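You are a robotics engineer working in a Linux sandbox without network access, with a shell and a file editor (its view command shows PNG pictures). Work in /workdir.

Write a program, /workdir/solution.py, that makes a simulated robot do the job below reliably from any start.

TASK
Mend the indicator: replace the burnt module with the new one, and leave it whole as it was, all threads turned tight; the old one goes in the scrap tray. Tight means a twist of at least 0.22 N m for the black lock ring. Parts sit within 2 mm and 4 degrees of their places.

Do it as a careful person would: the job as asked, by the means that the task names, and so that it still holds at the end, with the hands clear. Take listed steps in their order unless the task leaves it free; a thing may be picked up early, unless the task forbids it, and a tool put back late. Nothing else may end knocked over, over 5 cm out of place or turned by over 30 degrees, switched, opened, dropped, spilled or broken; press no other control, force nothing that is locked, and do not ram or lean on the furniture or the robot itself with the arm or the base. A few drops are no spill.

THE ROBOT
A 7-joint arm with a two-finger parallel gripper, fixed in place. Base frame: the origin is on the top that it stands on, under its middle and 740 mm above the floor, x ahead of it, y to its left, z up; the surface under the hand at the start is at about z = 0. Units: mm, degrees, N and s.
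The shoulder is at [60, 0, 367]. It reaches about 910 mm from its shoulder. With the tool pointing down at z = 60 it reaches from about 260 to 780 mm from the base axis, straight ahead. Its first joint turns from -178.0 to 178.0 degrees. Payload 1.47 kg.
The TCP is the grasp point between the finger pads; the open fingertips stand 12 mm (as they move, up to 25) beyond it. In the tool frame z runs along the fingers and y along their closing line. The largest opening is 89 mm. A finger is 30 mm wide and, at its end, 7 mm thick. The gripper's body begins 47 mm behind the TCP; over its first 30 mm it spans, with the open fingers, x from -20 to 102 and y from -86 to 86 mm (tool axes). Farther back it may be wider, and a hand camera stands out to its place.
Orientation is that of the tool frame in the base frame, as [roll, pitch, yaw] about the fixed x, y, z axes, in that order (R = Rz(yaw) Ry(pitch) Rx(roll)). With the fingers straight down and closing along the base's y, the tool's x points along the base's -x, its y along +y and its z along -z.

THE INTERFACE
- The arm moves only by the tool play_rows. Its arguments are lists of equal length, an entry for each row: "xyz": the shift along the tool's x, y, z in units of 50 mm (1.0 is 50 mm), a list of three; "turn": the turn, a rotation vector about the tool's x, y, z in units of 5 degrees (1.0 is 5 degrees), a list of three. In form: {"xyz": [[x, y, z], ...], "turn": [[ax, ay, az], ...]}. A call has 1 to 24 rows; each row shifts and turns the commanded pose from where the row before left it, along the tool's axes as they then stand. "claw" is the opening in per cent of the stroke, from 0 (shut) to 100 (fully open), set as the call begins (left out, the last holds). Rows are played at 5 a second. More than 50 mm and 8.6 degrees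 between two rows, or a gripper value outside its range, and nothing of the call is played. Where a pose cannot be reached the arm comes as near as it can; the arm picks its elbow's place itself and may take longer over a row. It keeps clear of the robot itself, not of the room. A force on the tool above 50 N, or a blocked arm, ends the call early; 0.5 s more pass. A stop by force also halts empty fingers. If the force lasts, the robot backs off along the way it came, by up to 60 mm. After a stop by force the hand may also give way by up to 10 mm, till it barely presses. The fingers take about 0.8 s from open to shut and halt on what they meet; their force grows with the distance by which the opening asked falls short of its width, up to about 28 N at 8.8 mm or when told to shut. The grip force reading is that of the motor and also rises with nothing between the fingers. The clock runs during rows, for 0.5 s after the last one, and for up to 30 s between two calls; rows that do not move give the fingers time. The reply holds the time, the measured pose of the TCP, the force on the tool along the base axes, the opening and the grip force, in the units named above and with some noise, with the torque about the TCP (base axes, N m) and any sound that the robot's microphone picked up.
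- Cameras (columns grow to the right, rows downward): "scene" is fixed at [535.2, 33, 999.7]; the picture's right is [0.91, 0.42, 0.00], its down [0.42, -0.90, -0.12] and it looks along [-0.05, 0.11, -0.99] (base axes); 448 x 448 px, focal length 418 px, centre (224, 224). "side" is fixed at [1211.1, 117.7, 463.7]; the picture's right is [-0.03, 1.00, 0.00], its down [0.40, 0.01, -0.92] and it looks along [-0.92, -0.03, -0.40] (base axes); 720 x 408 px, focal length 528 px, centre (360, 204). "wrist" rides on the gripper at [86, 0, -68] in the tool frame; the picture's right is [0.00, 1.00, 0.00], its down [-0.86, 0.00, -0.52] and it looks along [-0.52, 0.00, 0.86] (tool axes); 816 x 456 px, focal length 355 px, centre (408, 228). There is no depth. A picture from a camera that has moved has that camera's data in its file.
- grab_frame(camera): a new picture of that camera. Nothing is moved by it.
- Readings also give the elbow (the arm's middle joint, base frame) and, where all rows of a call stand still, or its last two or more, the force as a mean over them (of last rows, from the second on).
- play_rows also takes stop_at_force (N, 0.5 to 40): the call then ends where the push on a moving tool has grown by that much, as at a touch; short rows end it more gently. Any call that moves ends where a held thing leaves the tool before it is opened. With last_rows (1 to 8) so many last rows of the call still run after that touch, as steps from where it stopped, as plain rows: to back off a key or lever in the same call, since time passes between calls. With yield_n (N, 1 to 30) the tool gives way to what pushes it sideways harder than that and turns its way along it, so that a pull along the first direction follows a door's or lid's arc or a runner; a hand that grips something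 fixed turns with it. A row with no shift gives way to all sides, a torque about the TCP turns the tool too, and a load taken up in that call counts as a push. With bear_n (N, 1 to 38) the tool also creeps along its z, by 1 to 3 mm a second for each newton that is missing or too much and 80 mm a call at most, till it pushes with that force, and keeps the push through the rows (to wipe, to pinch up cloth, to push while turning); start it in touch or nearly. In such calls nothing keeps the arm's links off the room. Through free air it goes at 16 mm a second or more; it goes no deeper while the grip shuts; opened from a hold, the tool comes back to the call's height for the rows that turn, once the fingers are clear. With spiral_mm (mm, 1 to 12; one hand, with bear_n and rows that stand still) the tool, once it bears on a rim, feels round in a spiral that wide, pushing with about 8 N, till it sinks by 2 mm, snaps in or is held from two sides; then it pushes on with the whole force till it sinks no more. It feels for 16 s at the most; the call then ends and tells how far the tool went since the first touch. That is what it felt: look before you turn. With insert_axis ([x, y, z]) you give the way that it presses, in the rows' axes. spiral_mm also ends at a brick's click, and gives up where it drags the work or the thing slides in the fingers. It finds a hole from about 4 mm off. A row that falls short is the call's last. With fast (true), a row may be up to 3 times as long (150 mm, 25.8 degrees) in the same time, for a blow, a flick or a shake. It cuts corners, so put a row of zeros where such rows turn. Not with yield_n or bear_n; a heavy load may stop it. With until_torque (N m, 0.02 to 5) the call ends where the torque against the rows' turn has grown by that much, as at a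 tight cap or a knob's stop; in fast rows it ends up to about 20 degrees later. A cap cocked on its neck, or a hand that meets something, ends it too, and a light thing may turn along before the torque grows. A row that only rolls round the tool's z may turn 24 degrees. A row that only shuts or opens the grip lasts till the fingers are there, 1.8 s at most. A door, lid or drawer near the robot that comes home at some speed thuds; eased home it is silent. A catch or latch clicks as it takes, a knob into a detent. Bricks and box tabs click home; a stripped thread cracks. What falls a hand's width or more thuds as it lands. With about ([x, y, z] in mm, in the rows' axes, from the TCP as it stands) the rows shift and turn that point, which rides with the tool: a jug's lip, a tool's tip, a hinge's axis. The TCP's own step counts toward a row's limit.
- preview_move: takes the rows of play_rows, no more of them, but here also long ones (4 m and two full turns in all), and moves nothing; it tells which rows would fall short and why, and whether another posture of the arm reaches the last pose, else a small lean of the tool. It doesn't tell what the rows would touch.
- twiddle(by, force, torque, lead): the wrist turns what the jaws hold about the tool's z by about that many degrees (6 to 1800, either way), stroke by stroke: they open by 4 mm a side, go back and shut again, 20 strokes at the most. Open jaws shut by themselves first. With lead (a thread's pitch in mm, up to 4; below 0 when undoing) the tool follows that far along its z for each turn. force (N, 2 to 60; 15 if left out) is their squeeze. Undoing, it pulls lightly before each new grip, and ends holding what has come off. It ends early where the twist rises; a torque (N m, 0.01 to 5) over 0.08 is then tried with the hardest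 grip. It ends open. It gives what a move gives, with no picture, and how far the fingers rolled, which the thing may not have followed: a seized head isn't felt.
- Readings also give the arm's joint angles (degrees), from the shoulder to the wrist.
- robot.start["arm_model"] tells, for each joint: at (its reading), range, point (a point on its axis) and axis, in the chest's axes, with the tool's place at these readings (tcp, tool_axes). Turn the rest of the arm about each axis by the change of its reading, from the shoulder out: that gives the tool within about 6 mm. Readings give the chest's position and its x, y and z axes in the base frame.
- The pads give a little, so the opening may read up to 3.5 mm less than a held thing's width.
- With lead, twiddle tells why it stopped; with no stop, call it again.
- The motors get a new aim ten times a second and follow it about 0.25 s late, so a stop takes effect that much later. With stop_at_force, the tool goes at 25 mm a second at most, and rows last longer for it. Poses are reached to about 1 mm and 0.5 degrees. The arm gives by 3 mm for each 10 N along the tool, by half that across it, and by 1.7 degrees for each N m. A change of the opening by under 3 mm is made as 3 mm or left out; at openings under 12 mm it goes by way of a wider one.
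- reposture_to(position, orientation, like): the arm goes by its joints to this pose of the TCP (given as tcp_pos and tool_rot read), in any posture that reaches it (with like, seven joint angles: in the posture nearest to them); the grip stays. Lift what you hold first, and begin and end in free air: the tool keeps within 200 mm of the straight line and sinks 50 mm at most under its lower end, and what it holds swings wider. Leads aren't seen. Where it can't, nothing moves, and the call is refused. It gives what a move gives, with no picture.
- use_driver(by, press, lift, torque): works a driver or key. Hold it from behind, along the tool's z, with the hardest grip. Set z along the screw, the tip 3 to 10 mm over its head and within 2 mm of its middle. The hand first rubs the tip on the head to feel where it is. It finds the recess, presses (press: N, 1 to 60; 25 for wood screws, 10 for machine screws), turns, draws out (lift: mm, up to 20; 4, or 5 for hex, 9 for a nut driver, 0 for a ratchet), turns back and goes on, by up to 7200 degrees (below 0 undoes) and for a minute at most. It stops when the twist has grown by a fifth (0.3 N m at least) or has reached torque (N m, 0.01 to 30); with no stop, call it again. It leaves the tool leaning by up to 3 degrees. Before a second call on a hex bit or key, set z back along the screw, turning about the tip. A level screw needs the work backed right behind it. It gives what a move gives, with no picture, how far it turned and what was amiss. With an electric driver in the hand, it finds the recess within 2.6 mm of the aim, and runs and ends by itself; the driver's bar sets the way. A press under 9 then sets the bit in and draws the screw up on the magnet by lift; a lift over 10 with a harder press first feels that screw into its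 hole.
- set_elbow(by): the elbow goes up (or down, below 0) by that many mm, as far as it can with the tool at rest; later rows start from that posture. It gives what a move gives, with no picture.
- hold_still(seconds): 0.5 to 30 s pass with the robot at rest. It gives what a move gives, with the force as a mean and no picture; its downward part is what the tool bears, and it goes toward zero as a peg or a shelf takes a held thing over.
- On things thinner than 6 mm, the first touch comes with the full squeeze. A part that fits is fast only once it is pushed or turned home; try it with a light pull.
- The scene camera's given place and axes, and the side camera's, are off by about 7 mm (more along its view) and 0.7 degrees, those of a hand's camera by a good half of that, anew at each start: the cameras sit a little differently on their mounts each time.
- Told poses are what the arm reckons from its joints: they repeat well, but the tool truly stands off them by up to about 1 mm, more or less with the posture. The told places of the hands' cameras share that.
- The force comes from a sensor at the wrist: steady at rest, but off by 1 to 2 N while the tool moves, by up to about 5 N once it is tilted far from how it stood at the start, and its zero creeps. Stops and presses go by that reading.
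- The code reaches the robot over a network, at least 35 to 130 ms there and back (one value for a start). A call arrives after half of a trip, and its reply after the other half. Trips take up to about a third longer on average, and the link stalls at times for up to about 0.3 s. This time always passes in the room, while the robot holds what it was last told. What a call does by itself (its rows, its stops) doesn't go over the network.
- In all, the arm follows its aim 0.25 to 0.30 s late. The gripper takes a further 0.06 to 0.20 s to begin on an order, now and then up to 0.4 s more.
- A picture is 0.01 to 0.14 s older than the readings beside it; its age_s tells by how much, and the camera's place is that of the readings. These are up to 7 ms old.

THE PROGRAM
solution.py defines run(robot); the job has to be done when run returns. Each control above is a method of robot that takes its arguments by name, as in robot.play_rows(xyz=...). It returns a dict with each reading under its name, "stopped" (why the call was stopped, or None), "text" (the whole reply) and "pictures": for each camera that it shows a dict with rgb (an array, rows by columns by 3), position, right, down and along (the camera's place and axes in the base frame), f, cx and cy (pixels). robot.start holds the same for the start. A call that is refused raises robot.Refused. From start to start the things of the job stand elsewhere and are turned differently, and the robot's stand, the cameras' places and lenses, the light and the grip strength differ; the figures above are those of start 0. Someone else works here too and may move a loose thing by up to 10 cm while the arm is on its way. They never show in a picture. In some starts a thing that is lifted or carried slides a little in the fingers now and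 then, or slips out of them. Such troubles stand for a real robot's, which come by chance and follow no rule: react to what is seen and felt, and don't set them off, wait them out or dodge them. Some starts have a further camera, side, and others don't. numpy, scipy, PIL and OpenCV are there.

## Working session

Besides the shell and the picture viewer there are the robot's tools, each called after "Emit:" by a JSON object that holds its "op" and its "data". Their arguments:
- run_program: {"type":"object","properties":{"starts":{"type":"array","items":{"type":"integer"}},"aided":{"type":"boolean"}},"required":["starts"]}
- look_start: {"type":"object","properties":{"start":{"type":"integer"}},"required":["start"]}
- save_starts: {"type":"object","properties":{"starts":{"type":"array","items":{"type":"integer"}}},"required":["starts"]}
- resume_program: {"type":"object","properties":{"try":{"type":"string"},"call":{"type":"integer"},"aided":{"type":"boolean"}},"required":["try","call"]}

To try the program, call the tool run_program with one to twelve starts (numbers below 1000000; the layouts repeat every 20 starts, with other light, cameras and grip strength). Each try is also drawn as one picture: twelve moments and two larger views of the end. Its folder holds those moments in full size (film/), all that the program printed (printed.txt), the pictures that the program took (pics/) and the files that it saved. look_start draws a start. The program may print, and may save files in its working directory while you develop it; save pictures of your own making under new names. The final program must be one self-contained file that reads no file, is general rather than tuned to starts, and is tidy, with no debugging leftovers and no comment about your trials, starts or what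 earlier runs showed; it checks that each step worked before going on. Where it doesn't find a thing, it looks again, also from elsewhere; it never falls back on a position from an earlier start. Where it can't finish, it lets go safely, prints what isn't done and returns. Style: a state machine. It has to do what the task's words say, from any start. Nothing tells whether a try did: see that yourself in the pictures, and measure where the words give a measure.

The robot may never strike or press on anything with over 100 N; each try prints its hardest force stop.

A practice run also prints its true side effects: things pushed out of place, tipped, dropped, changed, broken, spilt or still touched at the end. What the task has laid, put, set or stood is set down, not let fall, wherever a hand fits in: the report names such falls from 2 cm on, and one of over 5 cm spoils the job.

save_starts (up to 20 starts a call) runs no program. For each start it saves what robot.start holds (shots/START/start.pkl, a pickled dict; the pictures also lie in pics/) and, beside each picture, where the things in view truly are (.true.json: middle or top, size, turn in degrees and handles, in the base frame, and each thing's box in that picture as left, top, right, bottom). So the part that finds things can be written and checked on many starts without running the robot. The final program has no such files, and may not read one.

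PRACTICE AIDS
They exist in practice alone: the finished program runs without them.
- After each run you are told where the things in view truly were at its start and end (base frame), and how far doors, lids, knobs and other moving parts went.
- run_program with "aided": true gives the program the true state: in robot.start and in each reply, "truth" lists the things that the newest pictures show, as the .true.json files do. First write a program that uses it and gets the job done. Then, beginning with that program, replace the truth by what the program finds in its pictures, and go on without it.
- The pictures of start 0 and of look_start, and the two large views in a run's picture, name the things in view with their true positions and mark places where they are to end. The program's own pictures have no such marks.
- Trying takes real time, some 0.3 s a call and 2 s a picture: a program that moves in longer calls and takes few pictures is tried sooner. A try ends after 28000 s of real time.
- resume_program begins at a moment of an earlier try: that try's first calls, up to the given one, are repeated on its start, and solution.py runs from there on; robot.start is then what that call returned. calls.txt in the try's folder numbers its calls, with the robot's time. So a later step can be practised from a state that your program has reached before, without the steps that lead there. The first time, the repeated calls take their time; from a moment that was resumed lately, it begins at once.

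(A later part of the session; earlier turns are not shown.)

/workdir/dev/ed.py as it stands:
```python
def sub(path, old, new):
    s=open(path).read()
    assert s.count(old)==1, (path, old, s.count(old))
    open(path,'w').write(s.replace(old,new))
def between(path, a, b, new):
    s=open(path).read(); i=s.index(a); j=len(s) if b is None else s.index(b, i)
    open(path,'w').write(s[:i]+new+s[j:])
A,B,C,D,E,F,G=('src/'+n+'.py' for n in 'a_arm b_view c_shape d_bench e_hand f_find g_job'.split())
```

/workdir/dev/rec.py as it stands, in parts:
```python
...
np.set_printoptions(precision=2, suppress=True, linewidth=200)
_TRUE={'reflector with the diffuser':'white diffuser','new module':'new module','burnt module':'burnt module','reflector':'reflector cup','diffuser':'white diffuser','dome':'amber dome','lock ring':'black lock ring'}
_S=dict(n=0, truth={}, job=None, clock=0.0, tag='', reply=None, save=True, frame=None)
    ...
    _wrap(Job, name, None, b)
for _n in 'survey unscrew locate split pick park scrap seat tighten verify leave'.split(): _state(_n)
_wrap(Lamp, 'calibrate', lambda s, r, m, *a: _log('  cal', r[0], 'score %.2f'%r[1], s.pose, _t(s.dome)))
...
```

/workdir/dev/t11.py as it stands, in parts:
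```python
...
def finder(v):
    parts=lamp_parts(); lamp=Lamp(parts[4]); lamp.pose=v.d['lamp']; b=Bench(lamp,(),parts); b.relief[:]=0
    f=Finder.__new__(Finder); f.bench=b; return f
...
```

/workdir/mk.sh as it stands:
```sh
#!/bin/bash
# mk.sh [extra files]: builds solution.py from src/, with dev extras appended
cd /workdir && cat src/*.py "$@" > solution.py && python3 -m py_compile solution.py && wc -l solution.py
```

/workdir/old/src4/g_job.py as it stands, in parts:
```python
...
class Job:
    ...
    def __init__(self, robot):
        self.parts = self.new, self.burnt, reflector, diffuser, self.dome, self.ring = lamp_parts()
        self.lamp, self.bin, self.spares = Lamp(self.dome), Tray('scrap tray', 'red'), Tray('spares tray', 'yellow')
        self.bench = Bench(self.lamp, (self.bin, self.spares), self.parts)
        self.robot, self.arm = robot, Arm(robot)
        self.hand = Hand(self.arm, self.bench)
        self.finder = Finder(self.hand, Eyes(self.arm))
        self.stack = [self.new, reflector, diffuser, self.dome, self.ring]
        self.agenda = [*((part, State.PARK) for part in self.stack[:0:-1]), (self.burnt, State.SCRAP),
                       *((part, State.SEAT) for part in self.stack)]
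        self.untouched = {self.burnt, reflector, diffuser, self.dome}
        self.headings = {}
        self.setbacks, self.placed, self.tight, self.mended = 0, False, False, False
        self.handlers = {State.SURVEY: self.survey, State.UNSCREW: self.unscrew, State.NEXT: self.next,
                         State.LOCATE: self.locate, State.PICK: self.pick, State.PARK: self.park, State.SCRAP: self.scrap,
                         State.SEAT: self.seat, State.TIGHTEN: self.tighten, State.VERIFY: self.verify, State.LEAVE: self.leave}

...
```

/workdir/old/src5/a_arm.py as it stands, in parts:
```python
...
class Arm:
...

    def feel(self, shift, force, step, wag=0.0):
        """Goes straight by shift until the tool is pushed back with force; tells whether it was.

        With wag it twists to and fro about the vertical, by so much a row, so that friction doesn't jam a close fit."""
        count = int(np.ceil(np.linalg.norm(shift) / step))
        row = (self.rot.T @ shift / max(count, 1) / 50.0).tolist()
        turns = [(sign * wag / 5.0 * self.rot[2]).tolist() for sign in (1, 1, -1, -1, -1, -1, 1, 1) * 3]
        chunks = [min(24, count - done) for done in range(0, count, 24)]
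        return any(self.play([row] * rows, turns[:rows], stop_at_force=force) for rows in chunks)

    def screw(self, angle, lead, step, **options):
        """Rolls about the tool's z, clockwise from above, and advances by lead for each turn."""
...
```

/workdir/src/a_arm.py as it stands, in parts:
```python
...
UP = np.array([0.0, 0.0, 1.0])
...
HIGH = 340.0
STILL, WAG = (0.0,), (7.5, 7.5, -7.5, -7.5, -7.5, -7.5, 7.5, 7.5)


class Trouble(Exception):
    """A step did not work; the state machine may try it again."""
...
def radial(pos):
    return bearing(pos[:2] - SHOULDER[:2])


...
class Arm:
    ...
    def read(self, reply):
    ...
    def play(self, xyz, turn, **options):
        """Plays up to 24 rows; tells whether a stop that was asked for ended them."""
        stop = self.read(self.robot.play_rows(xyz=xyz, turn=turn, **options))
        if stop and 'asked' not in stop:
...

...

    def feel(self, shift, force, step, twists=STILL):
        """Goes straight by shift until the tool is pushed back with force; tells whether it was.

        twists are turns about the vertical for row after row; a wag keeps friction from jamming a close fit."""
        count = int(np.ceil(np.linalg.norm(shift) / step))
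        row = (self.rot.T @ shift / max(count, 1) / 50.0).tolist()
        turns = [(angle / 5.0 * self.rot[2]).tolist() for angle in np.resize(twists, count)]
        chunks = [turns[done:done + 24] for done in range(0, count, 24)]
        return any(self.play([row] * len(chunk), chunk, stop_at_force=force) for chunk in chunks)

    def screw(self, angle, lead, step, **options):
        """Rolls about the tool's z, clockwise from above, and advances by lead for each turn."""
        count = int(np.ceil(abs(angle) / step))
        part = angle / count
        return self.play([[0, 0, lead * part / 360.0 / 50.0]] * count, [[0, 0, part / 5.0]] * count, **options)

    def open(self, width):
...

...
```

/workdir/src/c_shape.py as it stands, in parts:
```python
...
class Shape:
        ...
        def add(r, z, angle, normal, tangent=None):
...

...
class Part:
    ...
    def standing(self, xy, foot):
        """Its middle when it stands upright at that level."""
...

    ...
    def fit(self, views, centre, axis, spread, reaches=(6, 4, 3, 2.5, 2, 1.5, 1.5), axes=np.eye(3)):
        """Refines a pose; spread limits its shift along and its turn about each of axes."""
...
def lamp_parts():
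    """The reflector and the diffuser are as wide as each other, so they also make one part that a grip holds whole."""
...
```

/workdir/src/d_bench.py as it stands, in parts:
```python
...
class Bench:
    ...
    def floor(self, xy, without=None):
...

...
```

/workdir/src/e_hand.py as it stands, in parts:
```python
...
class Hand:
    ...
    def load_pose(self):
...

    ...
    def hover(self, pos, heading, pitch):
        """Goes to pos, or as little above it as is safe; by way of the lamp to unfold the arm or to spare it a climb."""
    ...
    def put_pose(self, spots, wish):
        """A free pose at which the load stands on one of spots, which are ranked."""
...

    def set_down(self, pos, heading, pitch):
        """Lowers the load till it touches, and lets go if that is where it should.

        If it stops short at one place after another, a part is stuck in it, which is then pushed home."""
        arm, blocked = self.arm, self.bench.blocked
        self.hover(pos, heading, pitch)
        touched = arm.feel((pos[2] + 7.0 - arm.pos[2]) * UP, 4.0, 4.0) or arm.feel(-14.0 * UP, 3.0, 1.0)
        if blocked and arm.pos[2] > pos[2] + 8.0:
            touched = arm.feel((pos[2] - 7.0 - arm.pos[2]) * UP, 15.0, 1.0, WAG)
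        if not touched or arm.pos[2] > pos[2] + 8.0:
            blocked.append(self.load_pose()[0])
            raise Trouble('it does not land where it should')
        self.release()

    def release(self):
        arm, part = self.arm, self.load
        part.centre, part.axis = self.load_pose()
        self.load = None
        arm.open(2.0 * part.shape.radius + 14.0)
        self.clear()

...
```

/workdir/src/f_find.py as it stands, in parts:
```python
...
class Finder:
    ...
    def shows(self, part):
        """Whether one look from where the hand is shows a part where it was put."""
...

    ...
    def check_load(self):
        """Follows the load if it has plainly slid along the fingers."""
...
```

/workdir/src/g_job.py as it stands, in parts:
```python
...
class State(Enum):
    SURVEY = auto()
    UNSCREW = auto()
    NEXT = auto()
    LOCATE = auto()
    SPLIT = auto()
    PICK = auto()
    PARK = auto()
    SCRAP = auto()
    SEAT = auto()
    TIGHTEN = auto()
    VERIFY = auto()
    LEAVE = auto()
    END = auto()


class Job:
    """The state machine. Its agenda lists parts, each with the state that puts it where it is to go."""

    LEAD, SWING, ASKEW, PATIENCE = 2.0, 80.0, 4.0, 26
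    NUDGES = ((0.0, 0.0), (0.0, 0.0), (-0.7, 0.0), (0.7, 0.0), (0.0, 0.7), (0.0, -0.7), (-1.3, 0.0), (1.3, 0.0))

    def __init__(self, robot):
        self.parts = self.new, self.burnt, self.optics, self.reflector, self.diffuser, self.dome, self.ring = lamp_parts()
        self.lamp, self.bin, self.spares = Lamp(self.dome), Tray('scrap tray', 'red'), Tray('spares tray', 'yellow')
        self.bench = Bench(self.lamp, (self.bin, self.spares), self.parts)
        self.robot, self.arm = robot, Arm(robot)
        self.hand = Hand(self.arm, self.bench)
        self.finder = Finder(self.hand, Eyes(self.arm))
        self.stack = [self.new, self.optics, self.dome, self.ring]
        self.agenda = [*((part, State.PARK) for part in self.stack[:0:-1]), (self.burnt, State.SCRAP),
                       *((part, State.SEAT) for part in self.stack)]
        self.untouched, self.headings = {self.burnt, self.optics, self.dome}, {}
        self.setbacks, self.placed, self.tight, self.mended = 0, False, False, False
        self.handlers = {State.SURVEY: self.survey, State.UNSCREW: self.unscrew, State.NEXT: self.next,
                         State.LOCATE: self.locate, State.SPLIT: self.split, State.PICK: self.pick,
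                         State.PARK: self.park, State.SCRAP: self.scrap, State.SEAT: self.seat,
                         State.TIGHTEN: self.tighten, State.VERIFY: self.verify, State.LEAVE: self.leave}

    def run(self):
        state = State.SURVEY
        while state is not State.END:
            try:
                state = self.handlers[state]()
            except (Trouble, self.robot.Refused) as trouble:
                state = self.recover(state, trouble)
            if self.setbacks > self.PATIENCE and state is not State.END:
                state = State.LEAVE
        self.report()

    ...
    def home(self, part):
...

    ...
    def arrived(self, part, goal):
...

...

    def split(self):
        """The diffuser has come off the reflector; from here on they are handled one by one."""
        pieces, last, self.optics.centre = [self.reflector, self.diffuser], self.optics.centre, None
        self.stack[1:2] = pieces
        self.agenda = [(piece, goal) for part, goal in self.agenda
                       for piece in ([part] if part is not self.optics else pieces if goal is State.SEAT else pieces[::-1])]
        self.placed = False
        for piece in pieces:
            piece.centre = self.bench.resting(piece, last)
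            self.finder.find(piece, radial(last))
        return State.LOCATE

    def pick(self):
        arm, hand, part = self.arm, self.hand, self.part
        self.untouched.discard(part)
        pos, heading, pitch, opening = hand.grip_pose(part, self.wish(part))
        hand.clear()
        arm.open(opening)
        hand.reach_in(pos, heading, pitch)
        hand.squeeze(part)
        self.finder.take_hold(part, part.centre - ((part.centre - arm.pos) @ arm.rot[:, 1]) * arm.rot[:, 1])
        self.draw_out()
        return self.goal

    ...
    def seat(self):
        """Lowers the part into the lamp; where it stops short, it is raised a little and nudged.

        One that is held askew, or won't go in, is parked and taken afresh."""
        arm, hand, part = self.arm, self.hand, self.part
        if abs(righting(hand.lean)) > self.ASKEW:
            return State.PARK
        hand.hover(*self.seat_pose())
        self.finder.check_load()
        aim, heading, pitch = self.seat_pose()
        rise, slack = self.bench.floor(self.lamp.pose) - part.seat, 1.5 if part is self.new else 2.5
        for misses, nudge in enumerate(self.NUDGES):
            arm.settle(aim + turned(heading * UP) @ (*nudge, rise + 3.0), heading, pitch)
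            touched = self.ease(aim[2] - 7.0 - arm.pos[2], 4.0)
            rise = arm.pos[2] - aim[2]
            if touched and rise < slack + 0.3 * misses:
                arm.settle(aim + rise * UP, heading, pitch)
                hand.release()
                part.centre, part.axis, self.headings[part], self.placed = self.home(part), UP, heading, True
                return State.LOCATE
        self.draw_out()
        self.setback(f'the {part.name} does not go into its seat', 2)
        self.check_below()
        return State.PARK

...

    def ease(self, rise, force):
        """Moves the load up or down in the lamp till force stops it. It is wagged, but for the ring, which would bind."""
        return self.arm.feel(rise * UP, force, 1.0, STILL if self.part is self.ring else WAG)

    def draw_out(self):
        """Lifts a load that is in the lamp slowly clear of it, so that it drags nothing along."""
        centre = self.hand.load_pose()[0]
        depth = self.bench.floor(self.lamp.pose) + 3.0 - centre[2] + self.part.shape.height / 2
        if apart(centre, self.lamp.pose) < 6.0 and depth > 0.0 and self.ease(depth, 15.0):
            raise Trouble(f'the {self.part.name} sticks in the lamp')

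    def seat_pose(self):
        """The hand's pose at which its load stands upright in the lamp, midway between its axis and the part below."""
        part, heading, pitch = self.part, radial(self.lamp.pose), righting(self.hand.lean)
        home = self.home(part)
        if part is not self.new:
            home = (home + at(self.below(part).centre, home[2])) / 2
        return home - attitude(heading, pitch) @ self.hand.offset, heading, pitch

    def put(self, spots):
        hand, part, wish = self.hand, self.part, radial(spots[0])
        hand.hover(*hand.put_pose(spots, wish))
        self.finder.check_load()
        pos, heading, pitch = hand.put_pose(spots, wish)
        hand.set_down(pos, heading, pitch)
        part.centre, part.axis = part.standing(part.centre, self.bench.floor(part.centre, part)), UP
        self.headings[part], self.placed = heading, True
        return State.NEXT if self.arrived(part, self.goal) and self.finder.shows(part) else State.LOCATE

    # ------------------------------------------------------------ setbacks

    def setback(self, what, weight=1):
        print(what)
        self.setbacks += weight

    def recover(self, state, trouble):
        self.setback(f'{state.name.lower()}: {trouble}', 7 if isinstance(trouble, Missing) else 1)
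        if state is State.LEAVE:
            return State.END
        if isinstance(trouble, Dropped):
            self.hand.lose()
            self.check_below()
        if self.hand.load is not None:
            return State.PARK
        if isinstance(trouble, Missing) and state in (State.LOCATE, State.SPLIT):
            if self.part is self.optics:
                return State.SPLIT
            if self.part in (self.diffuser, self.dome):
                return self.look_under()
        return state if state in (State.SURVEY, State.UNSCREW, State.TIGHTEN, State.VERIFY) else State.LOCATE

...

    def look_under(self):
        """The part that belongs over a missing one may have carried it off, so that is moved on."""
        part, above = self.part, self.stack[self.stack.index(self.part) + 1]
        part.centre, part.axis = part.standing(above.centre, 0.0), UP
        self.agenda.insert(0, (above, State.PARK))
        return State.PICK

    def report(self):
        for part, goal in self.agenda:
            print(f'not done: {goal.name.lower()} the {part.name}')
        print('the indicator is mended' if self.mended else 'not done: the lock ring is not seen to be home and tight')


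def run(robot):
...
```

Emit:
{"op": "run_program", "data": {"starts": [20,27,33,45,106,32,102,31,59,36,43,29], "aided": true}}

```text
start 20: the program ran to its end; ended at 613 s after 371 calls; force stops 0; side effects: none; picture: runs/029_start20/film.png
truly, at the start (base frame, mm): new module middle [682.0, 67.0, 11.0], turned -154.0 degrees; amber dome middle [450.0, 70.0, 65.0], turned 180.0 degrees; black lock ring middle [450.0, 70.0, 43.0], turned 180.0 degrees; scrap top [230.0, -20.0, 4.0], turned 180.0 degrees; leaflet middle [405.0, -258.0, 133.0], turned 172.0 degrees; scrap tray middle [230.0, -20.0, 10.0], turned 180.0 degrees; spares tray middle [682.0, 67.0, 10.0], turned -154.0 degrees
truly, at the end (base frame, mm): new module middle [451.0, 70.0, 51.0], turned -150.0 degrees; amber dome middle [450.0, 70.0, 65.0], turned 179.0 degrees; black lock ring middle [450.0, 70.0, 43.0], turned 156.0 degrees; burnt module middle [255.0, -22.0, 11.0], turned 162.0 degrees; scrap top [230.0, -20.0, 4.0], turned 180.0 degrees; spares tray middle [682.0, 67.0, 10.0], turned -154.0 degrees; scrap tray middle [230.0, -20.0, 10.0], turned 180.0 degrees; leaflet middle [405.0, -258.0, 133.0], turned 172.0 degrees
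613 the indicator is mended

start 27: the program ran to its end; ended at 625 s after 374 calls; force stops 0; side effects: none; picture: runs/029_start27/film.png
truly, at the start (base frame, mm): new module middle [692.0, 61.0, 11.0], turned -172.0 degrees; amber dome middle [500.0, 120.0, 65.0], turned 180.0 degrees; black lock ring middle [500.0, 120.0, 43.0], turned 180.0 degrees; scrap top [280.0, 30.0, 4.0], turned 180.0 degrees; scrap tray middle [280.0, 30.0, 10.0], turned 180.0 degrees
truly, at the end (base frame, mm): new module middle [501.0, 120.0, 51.0], turned -162.0 degrees; amber dome middle [500.0, 120.0, 65.0], turned -176.0 degrees; black lock ring middle [500.0, 120.0, 43.0], turned 155.0 degrees; burnt module middle [302.0, 28.0, 11.0], turned 173.0 degrees; scrap top [280.0, 30.0, 4.0], turned 180.0 degrees; spares tray middle [692.0, 61.0, 10.0], turned -172.0 degrees; leaflet middle [487.0, -167.0, 133.0], turned -174.0 degrees; scrap tray middle [280.0, 30.0, 10.0], turned 180.0 degrees
625 the indicator is mended

start 33: the program ran to its end; ended at 641 s after 398 calls; force stops 0; side effects: none; picture: runs/029_start33/film.png
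truly, at the start (base frame, mm): new module middle [669.0, -339.0, 11.0], turned 178.0 degrees; amber dome middle [500.0, -230.0, 65.0], turned 180.0 degrees; black lock ring middle [500.0, -230.0, 43.0], turned 180.0 degrees; scrap top [280.0, -320.0, 4.0], turned 180.0 degrees; scrap tray middle [280.0, -320.0, 10.0], turned 180.0 degrees; spares tray middle [669.0, -339.0, 10.0], turned 178.0 degrees; leaflet middle [551.0, -551.0, 133.0], turned -175.0 degrees
truly, at the end (base frame, mm): new module middle [500.0, -230.0, 51.0], turned 149.0 degrees; amber dome middle [500.0, -231.0, 65.0], turned 180.0 degrees; black lock ring middle [500.0, -230.0, 43.0], turned 160.0 degrees; burnt module middle [280.0, -322.0, 11.0], turned 152.0 degrees; scrap top [280.0, -320.0, 4.0], turned 180.0 degrees; spares tray middle [669.0, -339.0, 10.0], turned 178.0 degrees; scrap tray middle [280.0, -320.0, 10.0], turned 180.0 degrees; leaflet middle [551.0, -551.0, 133.0], turned -175.0 degrees
311 the new module is not yet where it is to go
641 the indicator is mended

start 45: the program ran to its end; ended at 647 s after 432 calls; force stops 0; side effects: none; picture: runs/029_start45/film.png
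truly, at the start (base frame, mm): new module middle [782.0, 29.0, 11.0], turned 167.0 degrees; amber dome middle [550.0, 70.0, 65.0], turned 180.0 degrees; black lock ring middle [550.0, 70.0, 43.0], turned 180.0 degrees; scrap top [330.0, -20.0, 4.0], turned 180.0 degrees; scrap tray middle [330.0, -20.0, 10.0], turned 180.0 degrees; leaflet middle [534.0, -216.0, 133.0], turned 173.0 degrees
truly, at the end (base frame, mm): new module middle [551.0, 70.0, 51.0], turned 173.0 degrees; reflector cup middle [591.0, -38.0, 12.0], turned -135.0 degrees; white diffuser middle [548.0, 71.0, 54.0], turned 178.0 degrees; amber dome middle [430.0, 180.0, 21.0], turned 167.0 degrees; black lock ring middle [550.0, 199.0, 8.0], turned -6.0 degrees; burnt module middle [330.0, -22.0, 11.0], turned -132.0 degrees; scrap top [330.0, -20.0, 4.0], turned 180.0 degrees; leaflet middle [534.0, -216.0, 133.0], turned 173.0 degrees; spares tray middle [782.0, 29.0, 10.0], turned 167.0 degrees; scrap tray middle [330.0, -20.0, 10.0], turned 180.0 degrees
293 the new module is not yet where it is to go
392 the reflector with the diffuser is not yet where it is to go
392 pick: the fingers do not get at it
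409 pick: the fingers do not get at it
419 pick: the fingers do not get at it
429 pick: the fingers do not get at it
440 pick: the fingers do not get at it
450 pick: the fingers do not get at it
460 pick: the fingers do not get at it
470 pick: the fingers do not get at it
480 pick: the fingers do not get at it
491 pick: the fingers do not get at it
501 pick: the fingers do not get at it
511 pick: the fingers do not get at it
521 pick: the fingers do not get at it
532 pick: the fingers do not get at it
542 pick: the fingers do not get at it
552 pick: the fingers do not get at it
562 pick: the fingers do not get at it
572 pick: the fingers do not get at it
582 pick: the fingers do not get at it
592 pick: the fingers do not get at it
602 pick: the fingers do not get at it
612 pick: the fingers do not get at it
623 pick: the fingers do not get at it
633 pick: the fingers do not get at it
643 pick: the fingers do not get at it
647 not done: seat the reflector with the diffuser
647 not done: seat the dome
647 not done: seat the lock ring
647 not done: the lock ring is not seen to be home and tight

start 106: the program ran to its end; ended at 593 s after 383 calls; force stops 0; side effects: none; picture: runs/029_start106/film.png
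truly, at the start (base frame, mm): new module middle [732.0, 0.0, 11.0], turned 162.0 degrees; amber dome middle [550.0, 120.0, 65.0], turned 180.0 degrees; black lock ring middle [550.0, 120.0, 43.0], turned 180.0 degrees; scrap top [330.0, 30.0, 4.0], turned 180.0 degrees; scrap tray middle [330.0, 30.0, 10.0], turned 180.0 degrees; leaflet middle [483.0, -216.0, 133.0], turned 175.0 degrees
truly, at the end (base frame, mm): new module middle [550.0, 119.0, 51.0], turned 176.0 degrees; amber dome middle [550.0, 120.0, 65.0], turned 180.0 degrees; black lock ring middle [550.0, 120.0, 43.0], turned -152.0 degrees; burnt module middle [329.0, 29.0, 11.0], turned 173.0 degrees; scrap top [330.0, 30.0, 4.0], turned 180.0 degrees; spares tray middle [732.0, 0.0, 10.0], turned 162.0 degrees; scrap tray middle [330.0, 30.0, 10.0], turned 180.0 degrees; leaflet middle [483.0, -216.0, 133.0], turned 175.0 degrees
145 park: it slipped out of the fingers
593 the indicator is mended

start 32: the program ran to its end; ended at 641 s after 374 calls; force stops 0; side effects: none; picture: runs/029_start32/film.png
truly, at the start (base frame, mm): new module middle [471.0, 158.0, 11.0], turned -61.0 degrees; amber dome middle [516.0, -120.0, 65.0], turned -45.0 degrees; black lock ring middle [516.0, -120.0, 43.0], turned -45.0 degrees; scrap top [735.0, -212.0, 4.0], turned -45.0 degrees; spares tray middle [471.0, 158.0, 10.0], turned -61.0 degrees; leaflet middle [789.0, 1.0, 133.0], turned -37.0 degrees; scrap tray middle [735.0, -212.0, 10.0], turned -45.0 degrees
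truly, at the end (base frame, mm): new module middle [516.0, -120.0, 51.0], turned -112.0 degrees; amber dome middle [516.0, -121.0, 65.0], turned -47.0 degrees; black lock ring middle [516.0, -120.0, 43.0], turned -70.0 degrees; burnt module middle [718.0, -197.0, 11.0], turned -108.0 degrees; scrap top [735.0, -212.0, 4.0], turned -45.0 degrees; leaflet middle [789.0, 1.0, 133.0], turned -37.0 degrees; scrap tray middle [735.0, -212.0, 10.0], turned -45.0 degrees; spares tray middle [471.0, 158.0, 10.0], turned -61.0 degrees
641 the indicator is mended

start 102: the program ran to its end; ended at 588 s after 364 calls; force stops 0; side effects: none; picture: runs/029_start102/film.png
truly, at the start (base frame, mm): new module middle [678.0, -21.0, 11.0], turned -158.0 degrees; amber dome middle [450.0, -30.0, 65.0], turned 180.0 degrees; black lock ring middle [450.0, -30.0, 43.0], turned 180.0 degrees; scrap top [230.0, -120.0, 4.0], turned 180.0 degrees
truly, at the end (base frame, mm): new module middle [451.0, -30.0, 51.0], turned -159.0 degrees; amber dome middle [450.0, -30.0, 65.0], turned 180.0 degrees; black lock ring middle [450.0, -30.0, 43.0], turned 160.0 degrees; burnt module middle [230.0, -121.0, 11.0], turned -179.0 degrees; scrap top [230.0, -120.0, 4.0], turned 180.0 degrees; spares tray middle [678.0, -21.0, 10.0], turned -158.0 degrees; scrap tray middle [230.0, -120.0, 10.0], turned 180.0 degrees; leaflet middle [327.0, -358.0, 133.0], turned -175.0 degrees
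588 the indicator is mended

start 31: the program ran to its end; ended at 614 s after 380 calls; force stops 0; side effects: none; picture: runs/029_start31/film.png
truly, at the start (base frame, mm): new module middle [626.0, -100.0, 11.0], turned 155.0 degrees; amber dome middle [450.0, -30.0, 65.0], turned 180.0 degrees; black lock ring middle [450.0, -30.0, 43.0], turned 180.0 degrees; scrap top [230.0, -120.0, 4.0], turned 180.0 degrees; leaflet middle [475.0, -316.0, 133.0], turned -176.0 degrees; scrap tray middle [230.0, -120.0, 10.0], turned 180.0 degrees
truly, at the end (base frame, mm): new module middle [450.0, -31.0, 51.0], turned 144.0 degrees; amber dome middle [450.0, -31.0, 65.0], turned 180.0 degrees; black lock ring middle [450.0, -30.0, 43.0], turned 157.0 degrees; burnt module middle [227.0, -122.0, 11.0], turned -180.0 degrees; scrap top [230.0, -120.0, 4.0], turned 180.0 degrees; spares tray middle [626.0, -100.0, 10.0], turned 155.0 degrees; leaflet middle [475.0, -316.0, 133.0], turned -176.0 degrees; scrap tray middle [230.0, -120.0, 10.0], turned 180.0 degrees
614 the indicator is mended

start 59: the program ran to its end; ended at 655 s after 370 calls; force stops 0; side effects: none; picture: runs/029_start59/film.png
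truly, at the start (base frame, mm): new module middle [503.0, -206.0, 11.0], turned -172.0 degrees; amber dome middle [350.0, -80.0, 65.0], turned 180.0 degrees; black lock ring middle [350.0, -80.0, 43.0], turned 180.0 degrees; scrap top [130.0, -170.0, 4.0], turned 180.0 degrees
truly, at the end (base frame, mm): new module middle [350.0, -80.0, 51.0], turned -163.0 degrees; amber dome middle [350.0, -80.0, 65.0], turned 179.0 degrees; black lock ring middle [350.0, -80.0, 43.0], turned 154.0 degrees; burnt module middle [151.0, -170.0, 11.0], turned -180.0 degrees; scrap top [130.0, -170.0, 4.0], turned 180.0 degrees; spares tray middle [503.0, -206.0, 10.0], turned -172.0 degrees; scrap tray middle [130.0, -170.0, 10.0], turned 180.0 degrees; leaflet middle [238.0, -423.0, 133.0], turned -177.0 degrees
654 the indicator is mended

start 36: the program ran to its end; ended at 636 s after 397 calls; force stops 0; side effects: none; picture: runs/029_start36/film.png
truly, at the start (base frame, mm): new module middle [758.0, -45.0, 11.0], turned -162.0 degrees; amber dome middle [550.0, 20.0, 65.0], turned 180.0 degrees; black lock ring middle [550.0, 20.0, 43.0], turned 180.0 degrees; scrap top [330.0, -70.0, 4.0], turned 180.0 degrees; leaflet middle [484.0, -268.0, 133.0], turned -176.0 degrees; scrap tray middle [330.0, -70.0, 10.0], turned 180.0 degrees
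truly, at the end (base frame, mm): new module middle [550.0, 20.0, 51.0], turned -157.0 degrees; amber dome middle [550.0, 20.0, 65.0], turned 180.0 degrees; black lock ring middle [550.0, 20.0, 43.0], turned 141.0 degrees; burnt module middle [332.0, -71.0, 11.0], turned -168.0 degrees; scrap top [330.0, -70.0, 4.0], turned 180.0 degrees; spares tray middle [758.0, -45.0, 10.0], turned -162.0 degrees; leaflet middle [484.0, -268.0, 133.0], turned -176.0 degrees; scrap tray middle [330.0, -70.0, 10.0], turned 180.0 degrees
305 the new module is not yet where it is to go
636 the indicator is mended

start 43: the program ran to its end; ended at 583 s after 363 calls; force stops 0; side effects: none; picture: runs/029_start43/film.png
truly, at the start (base frame, mm): new module middle [732.0, 13.0, 11.0], turned -179.0 degrees; amber dome middle [550.0, 70.0, 65.0], turned 180.0 degrees; black lock ring middle [550.0, 70.0, 43.0], turned 180.0 degrees; scrap top [330.0, -20.0, 4.0], turned 180.0 degrees; scrap tray middle [330.0, -20.0, 10.0], turned 180.0 degrees
truly, at the end (base frame, mm): new module middle [550.0, 70.0, 51.0], turned -173.0 degrees; amber dome middle [550.0, 69.0, 65.0], turned 179.0 degrees; black lock ring middle [550.0, 70.0, 43.0], turned 154.0 degrees; burnt module middle [330.0, -19.0, 11.0], turned 167.0 degrees; scrap top [330.0, -20.0, 4.0], turned 180.0 degrees; spares tray middle [732.0, 13.0, 10.0], turned -179.0 degrees; scrap tray middle [330.0, -20.0, 10.0], turned 180.0 degrees; leaflet middle [441.0, -255.0, 133.0], turned -175.0 degrees
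582 the indicator is mended

start 29: the program ran to its end; ended at 614 s after 406 calls; force stops 0; side effects: none; picture: runs/029_start29/film.png
truly, at the start (base frame, mm): new module middle [323.0, 640.0, 11.0], turned -112.0 degrees; amber dome middle [280.0, 450.0, 65.0], turned -90.0 degrees; black lock ring middle [280.0, 450.0, 43.0], turned -90.0 degrees; scrap top [370.0, 230.0, 4.0], turned -90.0 degrees; leaflet middle [558.0, 441.0, 133.0], turned -90.0 degrees; scrap tray middle [370.0, 230.0, 10.0], turned -90.0 degrees; spares tray middle [323.0, 640.0, 10.0], turned -112.0 degrees
truly, at the end (base frame, mm): new module middle [280.0, 450.0, 51.0], turned -116.0 degrees; reflector cup middle [266.0, 362.0, 18.0], turned -62.0 degrees; white diffuser middle [279.0, 449.0, 54.0], turned -93.0 degrees; amber dome middle [160.0, 560.0, 21.0], turned -100.0 degrees; black lock ring middle [149.0, 450.0, 8.0], turned 84.0 degrees; burnt module middle [370.0, 210.0, 11.0], turned -56.0 degrees; scrap top [370.0, 229.0, 4.0], turned -90.0 degrees; spares tray middle [323.0, 640.0, 10.0], turned -112.0 degrees; leaflet middle [558.0, 441.0, 133.0], turned -90.0 degrees; scrap tray middle [370.0, 229.0, 10.0], turned -90.0 degrees
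345 the reflector with the diffuser is not yet where it is to go
345 pick: the fingers do not get at it
366 pick: the fingers do not get at it
376 pick: the fingers do not get at it
386 pick: the fingers do not get at it
396 pick: the fingers do not get at it
406 pick: the fingers do not get at it
416 pick: the fingers do not get at it
426 pick: the fingers do not get at it
437 pick: the fingers do not get at it
447 pick: the fingers do not get at it
457 pick: the fingers do not get at it
467 pick: the fingers do not get at it
478 pick: the fingers do not get at it
488 pick: the fingers do not get at it
498 pick: the fingers do not get at it
508 pick: the fingers do not get at it
519 pick: the fingers do not get at it
529 pick: the fingers do not get at it
539 pick: the fingers do not get at it
549 pick: the fingers do not get at it
559 pick: the fingers do not get at it
570 pick: the fingers do not get at it
580 pick: the fingers do not get at it
590 pick: the fingers do not get at it
600 pick: the fingers do not get at it
610 pick: the fingers do not get at it
614 not done: seat the reflector with the diffuser
614 not done: seat the dome
614 not done: seat the lock ring
614 not done: the lock ring is not seen to be home and tight
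```

```bash
cd /workdir; awk '$1>325 && $1<395' runs/029_start45/log.txt | cut -c1-200; echo; awk '$1>295 && $1<346' runs/029_start29/log.txt | cut -c1-200; for s in 33 45 36; do echo; grep -B9 "new module is not yet" runs/029_start$s/log.txt | cut -c1-200; done; grep -B6 -A8 "slipped" runs/029_start106/log.txt | cut -c1-200
```

```text
 330.9 LOCATE newmodule q [ 15.  28.  -7. 122.   7.  29.  -5.]
 340.2   study new module like 0.93/0.93 n2 raw [550.63  69.5   51.77] tilt 3.4 -> [550.63  69.5   51.77] #33 T ([551.0, 70.0, 51.0], 'tilt', 0, 'yaw', 173.0)
 340.2 LOCATE reflectorwiththediffuser q [ 16.  24.  -8. 123.   6.  33.  -4.]
 351.8   study reflector with the diffuser like 0.84/0.84 n2 raw [590.27 -38.84  17.  ] tilt 0.2 -> [590.27 -38.84  17.  ] #35 T ([590.0, -38.0, 26.0], 'tilt', 0, 'yaw', -133.0)
 351.8 PICK reflectorwiththediffuser q [ -5.  34.   1. 113.  -1.  33. -59.]
 357.3   feel -45.8 False [591.5 -39.   32.7] p -0.0 [0.3, -0.1, 0.5] 
 364.1   hold reflector with the diffuser [590.43 -38.97  16.85] d [0. 0. 0.] tcp [590.8 -38.6  30.9] h 55.2 p 0.3 w 35.2 #36 T ([591.0, -39.0, 26.0], 'tilt', 0, 'yaw', -133.0)
 364.1 SEAT reflectorwiththediffuser q [ -5.  42.   1. 112.  -1.  26. -59.]
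 369.3   load [550.05  69.21  87.65] moved [0. 0. 0.] lean 0.3>0.3 w 35.2 #37 T ([550.0, 69.0, 97.0], 'tilt', 0, 'yaw', -179.0)
 377.1   feel -25.4 True [550.7  69.9  68.9] p -0.0 [0.2, 0.1, 0.2] foot 38.0 off [0.11 0.5 ]
 381.9 LOCATE reflectorwiththediffuser q [ 15.  26.  -7. 123.   6.  31.  -4.]
 392.0   study reflector with the diffuser like 0.35/0.71 n26 raw [548.52  70.83  45.29] tilt 0.3 -> [548.52  70.83  45.29] #39 T ([548.0, 71.0, 54.0], 'tilt', 0, 'yaw', 178.0)
 392.0 !! the reflector with the diffuser is not yet where it is to go
 392.0 PICK reflectorwiththediffuser q [ 16.  23.  -7. 123.   5.  34.  -3.]
 392.0 !! pick: the fingers do not get at it
 392.0 LOCATE reflectorwiththediffuser q [ 16.  23.  -7. 123.   5.  34.  -3.]

 299.3   study reflector with the diffuser like 0.77/0.77 n2 raw [289.14 329.7   16.43] tilt 0.2 -> [289.14 329.7   16.43] #31 T ([289.0, 330.0, 26.0], 'tilt', 0, 'yaw', -102.0)
 299.3 PICK reflectorwiththediffuser q [ 39.  18.  14. 143. -13.  20.  11.]
 305.0   feel -44.6 False [289.5 329.   33.3] p -0.2 [0.0, 0.1, -0.1] 
 310.3   hold reflector with the diffuser [289.24 329.66  16.85] d [ 0.  0. -0.] tcp [289.2 329.6  31.4] h 53.9 p -0.1 w 35.6 #32 T ([289.0, 330.0, 26.0], 'tilt', 0, 'yaw', -101.0)
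 310.3 SEAT reflectorwiththediffuser q [ 44.  29.   8. 140. -19.  12.  15.]
 315.1   load [280.24 450.09  87.55] moved [0. 0. 0.] lean -0.1>-0.1 w 35.6 #33 T ([280.0, 450.0, 97.0], 'tilt', 0, 'yaw', -92.0)
 327.0   feel -24.2 True [280.6 450.   68.8] p -0.2 [0.1, 0.3, 0.2] foot 37.4 off [ 0.33 -0.71]
 334.7 LOCATE reflectorwiththediffuser q [ 46.  28.  18. 121. -16.  33.  11.]
 345.0   study reflector with the diffuser like 0.36/0.67 n26 raw [278.95 449.8   44.86] tilt 0.7 -> [278.95 449.8   44.86] #35 T ([279.0, 449.0, 54.0], 'tilt', 0, 'yaw', -93.0)
 345.0 !! the reflector with the diffuser is not yet where it is to go
 345.0 PICK reflectorwiththediffuser q [ 46.  25.  19. 121. -14.  36.  10.]
 345.0 !! pick: the fingers do not get at it
 345.0 LOCATE reflectorwiththediffuser q [ 46.  25.  19. 121. -14.  36.  10.]

 282.3   feel -45.7 False [ 664.4 -339.1   36.6] p 9.9 [0.3, 0.3, 0.7] 
 287.8   hold new module [ 668.97 -339.23   10.7 ] d [0. 0. 0.] tcp [ 664.5 -339.2   36. ] h 0.9 p 10.5 w 21.9 #26 T ([669.0, -339.0, 11.0], 'tilt', 0, 'yaw', 178.0)
 287.8 SEAT newmodule q [-33.  62.   4.  73.   4.  36. -36.]
 287.8 PARK newmodule q [-33.  62.   4.  73.   4.  36. -36.]
 292.6   load [ 619.5  -220.19   62.28] moved [0. 0. 0.] lean 10.5>10.5 w 21.9 #27 T ([620.0, -221.0, 63.0], 'tilt', 0, 'yaw', 143.0)
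 296.0   feel -48.6 False [ 616.1 -218.    38.5] p 10.3 [0.0, 0.1, 0.3] foot 6.5
 298.7   feel -14.0 True [ 616. -218.   32.] p 10.3 [-0.1, 0.4, 1.2] foot -0.0
 301.8 LOCATE newmodule q [-12.  40. -10. 107.   9.  23.   7.]
 311.4   study new module like 0.91/0.91 n2 raw [ 619.88 -220.49    7.25] tilt 3.1 -> [ 619.88 -220.49    7.25] #29 T ([620.0, -221.0, 7.0], 'tilt', 0, 'yaw', 143.0)
 311.4 !! the new module is not yet where it is to go

 266.3   feel -45.6 False [777.4  28.4  37.1] p 9.8 [0.3, -0.4, 0.2] 
 270.8   hold new module [782.07  28.79  10.7 ] d [ 0.  0. -0.] tcp [778.2  28.6  35. ] h 2.2 p 9.8 w 21.6 #26 T ([782.0, 29.0, 11.0], 'tilt', 0, 'yaw', 167.0)
 270.8 SEAT newmodule q [ 7. 68. -8. 62. 10. 40. -5.]
 270.8 PARK newmodule q [ 7. 68. -8. 62. 10. 40. -5.]
 275.5   load [659.94 -19.74  61.61] moved [0. 0. 0.] lean 9.8>9.8 w 21.6 #27 T ([660.0, -20.0, 62.0], 'tilt', 0, 'yaw', 160.0)
 278.6   feel -47.9 False [655.8 -19.9  38.3] p 10.0 [0.2, -0.2, -0.1] foot 7.3
 281.3   feel -14.0 True [656.1 -19.8  30.9] p 10.0 [0.6, 0.0, 0.5] foot -0.1
 283.9 LOCATE newmodule q [  9.  40. -11. 107.  15.  24.  -7.]
 293.2   study new module like 0.80/0.80 n2 raw [660.38 -20.34   8.19] tilt 1.3 -> [660.38 -20.34   8.19] #29 T ([660.0, -20.0, 7.0], 'tilt', 0, 'yaw', 160.0)
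 293.2 !! the new module is not yet where it is to go

 275.4   feel -45.7 False [754.3 -45.   36.9] p 10.2 [0.0, 0.1, -0.2] 
 280.0   hold new module [758.55 -46.11  10.7 ] d [0. 0. 0.] tcp [755.  -45.8  35.6] h -3.6 p 9.8 w 22.1 #26 T ([758.0, -46.0, 11.0], 'tilt', 0, 'yaw', -162.0)
 280.0 SEAT newmodule q [-2. 62. -3. 73.  4. 35. -2.]
 280.0 PARK newmodule q [-2. 62. -3. 73.  4. 35. -2.]
 285.6   load [680.78  49.73  61.82] moved [0. 0. 0.] lean 9.8>9.8 w 22.1 #27 T ([680.0, 49.0, 62.0], 'tilt', 0, 'yaw', -168.0)
 289.7   feel -48.1 False [677.3  50.2  39.5] p 10.0 [0.1, 0.1, -0.3] foot 7.9
 292.2   feel -14.0 True [677.2  50.1  31.8] p 10.0 [0.2, 0.2, 0.3] foot 0.2
 295.2 LOCATE newmodule q [ 11.  44.  -6. 101.   3.  26.  14.]
 305.0   study new module like 0.85/0.85 n2 raw [680.55  49.5    7.56] tilt 2.8 -> [680.55  49.5    7.56] #29 T ([680.0, 49.0, 7.0], 'tilt', 0, 'yaw', -169.0)
 305.0 !! the new module is not yet where it is to go
 126.7   hold lock ring [549.55 118.27  52.1 ] d [ 0.  0. -0.] tcp [549.7 118.6  69.1] h 93.6 p 0.2 w 56.8 #10 T ([550.0, 118.0, 53.0], 'tilt', 0, 'yaw', 60.0)
 137.2   feel 45.9 False [550.2 118.2 115.6] p 0.2 [-0.1, 0.0, -0.1] foot 90.6 off [-1.31 -0.12]
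 137.2 PARK lockring q [-16.  30.  30. 120. -25.  36. -62.]
 141.8   unfold [-16.  30.  30. 120. -25.  36. -62.] -> [ 13. -14.   1. 129.   0.  64.  -0.]
 144.7    STOP play_rows stopped in row 11: the held thing left the tool; the commanded pose is now the measured one [542.4, -0.9, 102.7] [-0.1, -0.1, 0.0]
 144.7    SOUND heard thud
 144.7 !! park: it slipped out of the fingers
 144.7 LOCATE lockring q [  4.  25.  -4. 126.   4.  29.  -3.]
 169.8   study lock ring like 0.79/0.79 n2 raw [527.77  21.16   8.57] tilt 0.7 -> [527.77  21.16   8.57] #12 T ([528.0, 21.0, 8.0], 'tilt', 0, 'yaw', -32.0)
 169.8 PICK dome q [  3.  29.  -3. 125.   3.  26.  -2.]
 176.9   feel -35.8 False [549.4 118.9  83.9] p -0.2 [0.0, 0.0, 0.2] 
 183.7   hold dome [549.9  118.97  65.5 ] d [0. 0. 0.] tcp [549.6 118.9  82.4] h 13.6 p -0.2 w 41.6 #13 T ([550.0, 119.0, 65.0], 'tilt', 0, 'yaw', 180.0)
 192.4   feel 36.7 False [549.8 118.4 119.2] p 0.1 [0.1, 0.0, -0.2] foot 80.8 off [ 0.26 -0.79]
 192.4 PARK dome q [ 15.  26.  -1. 121.   1.  34.   7.]
 197.6   load [549.96 249.87  77.  ] moved [0. 0. 0.] lean -0.2>-0.2 w 41.6 #14 T ([550.0, 250.0, 77.0], 'tilt', 0, 'yaw', -167.0)
```

```bash
cd /workdir; python3 - <<'E'
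exec(open('dev/ed.py').read())
import shutil; shutil.copy('old/src5/c_shape.py', C)
between(E, "    def set_down(self", "    def release(self)", '''    def lower(self, pos, heading, pitch):
        """Lowers the load till it touches; tells whether that is where it should."""
        arm = self.arm
        self.hover(pos, heading, pitch)
        touched = arm.feel((pos[2] + 7.0 - arm.pos[2]) * UP, 4.0, 4.0) or arm.feel(-14.0 * UP, 3.0, 1.0)
        return touched and arm.pos[2] < pos[2] + 8.0

''')
sub(A, "STILL, WAG = (0.0,), (7.5, 7.5, -7.5, -7.5, -7.5, -7.5, 7.5, 7.5)\n", "")
between(A, '    def feel(self', '    def screw(self', '''    def feel(self, shift, force, step, wag=0.0):
        """Goes straight by shift until the tool is pushed back with force; tells whether it was.

        With wag it twists to and fro about the vertical, by so much a row, so that friction doesn't jam a close fit."""
        count = int(np.ceil(np.linalg.norm(shift) / step))
        row = (self.rot.T @ shift / max(count, 1) / 50.0).tolist()
        turns = [(sign * wag / 5.0 * self.rot[2]).tolist() for sign in (1, 1, -1, -1, -1, -1, 1, 1) * 3]
        chunks = [min(24, count - done) for done in range(0, count, 24)]
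        return any(self.play([row] * rows, turns[:rows], stop_at_force=force) for rows in chunks)

''')
sub(G, "    SPLIT = auto()\n", "")
sub(G, "LEAD, SWING, ASKEW, PATIENCE = 2.0, 80.0, 4.0, 26", "LEAD, SWING, WAG, ASKEW, PATIENCE = 2.0, 80.0, 7.5, 4.0, 26")
sub(G, "self.new, self.burnt, self.optics, self.reflector, self.diffuser, self.dome, self.ring = lamp_parts()", "self.new, self.burnt, reflector, diffuser, self.dome, self.ring = lamp_parts()")
sub(G, "[self.new, self.optics, self.dome, self.ring]", "[self.new, reflector, diffuser, self.dome, self.ring]")
sub(G, "        self.untouched, self.headings = {self.burnt, self.optics, self.dome}, {}\n", "        self.untouched = {self.burnt, reflector, diffuser, self.dome}\n        self.headings, self.balked = {}, set()\n")
between(G, "        self.handlers = {", "    def run(self)", '''        self.handlers = {State.SURVEY: self.survey, State.UNSCREW: self.unscrew, State.NEXT: self.next,
                         State.LOCATE: self.locate, State.PICK: self.pick, State.PARK: self.park, State.SCRAP: self.scrap,
                         State.SEAT: self.seat, State.TIGHTEN: self.tighten, State.VERIFY: self.verify, State.LEAVE: self.leave}

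''')
between(G, "    def split(self):", "    def pick(self):", "")
sub(G, "            touched = self.ease(aim[2] - 7.0 - arm.pos[2], 4.0)\n", "            touched = arm.feel((aim[2] - 7.0 - arm.pos[2]) * UP, 4.0, 1.0, 0.0 if part is self.ring else self.WAG)\n")
sub(G, '''        One that is held askew, or won't go in, is parked and taken afresh."""''', '''        All but the ring, which would bind, are wagged. One that is held askew, or won't go in, is parked and taken afresh."""''')
between(G, "    def ease(self", "    def seat_pose(self)", '''    def draw_out(self):
        """Lifts the load slowly clear of what it sits on or round, so that it drags nothing along."""
        centre = self.hand.load_pose()[0]
        depth = self.bench.floor(centre) + 3.0 - centre[2] + self.part.shape.height / 2
        if depth > 5.0 and self.arm.feel(depth * UP, 15.0, 1.0):
            raise Trouble(f'the {self.part.name} sticks')

''')
between(G, "    def put(self, spots):", "    # ------------------------------------------------------------ setbacks", '''    def put(self, spots):
        hand, part, wish = self.hand, self.part, radial(spots[0])
        hand.hover(*hand.put_pose(spots, wish))
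        self.finder.check_load()
        pos, heading, pitch = hand.put_pose(spots, wish)
        if not hand.lower(pos, heading, pitch):
            return self.balk(pos)
        hand.release()
        part.centre, part.axis = part.standing(part.centre, self.bench.floor(part.centre, part)), UP
        self.headings[part], self.placed = heading, True
        return State.NEXT if self.arrived(part, self.goal) and self.finder.shows(part) else State.LOCATE

''')
between(G, "        if isinstance(trouble, Missing) and state in", "        return state if state in", '''        if isinstance(trouble, Missing) and state is State.LOCATE and self.part in self.stack[1:-1]:
            self.agenda.insert(0, (self.stack[self.stack.index(self.part) + 1], State.PARK))
            return self.lift_off()
''')
between(G, "    def look_under(self):", "    def report(self):", '''    def balk(self, pos):
        """A load that stops short of pos is tried elsewhere. If it does so again, what is stuck in it is pushed home."""
        part = self.part
        self.setback(f'the {part.name} does not land where it should')
        self.bench.blocked.append(self.hand.load_pose()[0])
        if part not in self.balked or part not in self.stack[2:]:
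            self.balked.add(part)
            return State.PARK
        self.arm.feel(min(pos[2] - self.arm.pos[2], 0.0) * UP, 15.0, 1.0)
        self.hand.release()
        return self.lift_off()

    def lift_off(self):
        """The part seems to have carried off the one below it, so it is moved on to lay that bare."""
        below = self.below(self.part)
        below.centre, below.axis = below.standing(self.part.centre, 0.0), UP
        self.untouched.discard(below)
        return State.PICK

''')
R='dev/rec.py'
sub(R, "'reflector with the diffuser':'white diffuser',", "")
sub(R, "locate split pick", "locate pick")
E
./mk.sh dev/rec.py; sed -n '/def seat(self)/,/def tighten/p' src/g_job.py
```

```text
1551 solution.py
    def seat(self):
        """Lowers the part into the lamp; where it stops short, it is raised a little and nudged.

        All but the ring, which would bind, are wagged. One that is held askew, or won't go in, is parked and taken afresh."""
        arm, hand, part = self.arm, self.hand, self.part
        if abs(righting(hand.lean)) > self.ASKEW:
            return State.PARK
        hand.hover(*self.seat_pose())
        self.finder.check_load()
        aim, heading, pitch = self.seat_pose()
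        rise, slack = self.bench.floor(self.lamp.pose) - part.seat, 1.5 if part is self.new else 2.5
        for misses, nudge in enumerate(self.NUDGES):
            arm.settle(aim + turned(heading * UP) @ (*nudge, rise + 3.0), heading, pitch)
            touched = arm.feel((aim[2] - 7.0 - arm.pos[2]) * UP, 4.0, 1.0, 0.0 if part is self.ring else self.WAG)
            rise = arm.pos[2] - aim[2]
            if touched and rise < slack + 0.3 * misses:
                arm.settle(aim + rise * UP, heading, pitch)
                hand.release()
                part.centre, part.axis, self.headings[part], self.placed = self.home(part), UP, heading, True
                return State.LOCATE
        self.draw_out()
        self.setback(f'the {part.name} does not go into its seat', 2)
        self.check_below()
        return State.PARK

    def tighten(self):
```

```bash
cd /workdir && ls && wc -l src/*.py solution.py && cat mk.sh && ls runs | tail -15
```

```text
__pycache__
dev
mk.sh
old
pics
runs
shots
solution.py
src
start0
summ.py
   233 src/a_arm.py
   193 src/b_view.py
   166 src/c_shape.py
   191 src/d_bench.py
   178 src/e_hand.py
   190 src/f_find.py
   323 src/g_job.py
  1551 solution.py
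  3025 total
#!/bin/bash
# mk.sh [extra files]: builds solution.py from src/, with dev extras appended
cd /workdir && cat src/*.py "$@" > solution.py && python3 -m py_compile solution.py && wc -l solution.py
028_start110
028_start117
028_start41
029_start102
029_start106
029_start20
029_start27
029_start29
029_start31
029_start32
029_start33
029_start36
029_start43
029_start45
029_start59
```

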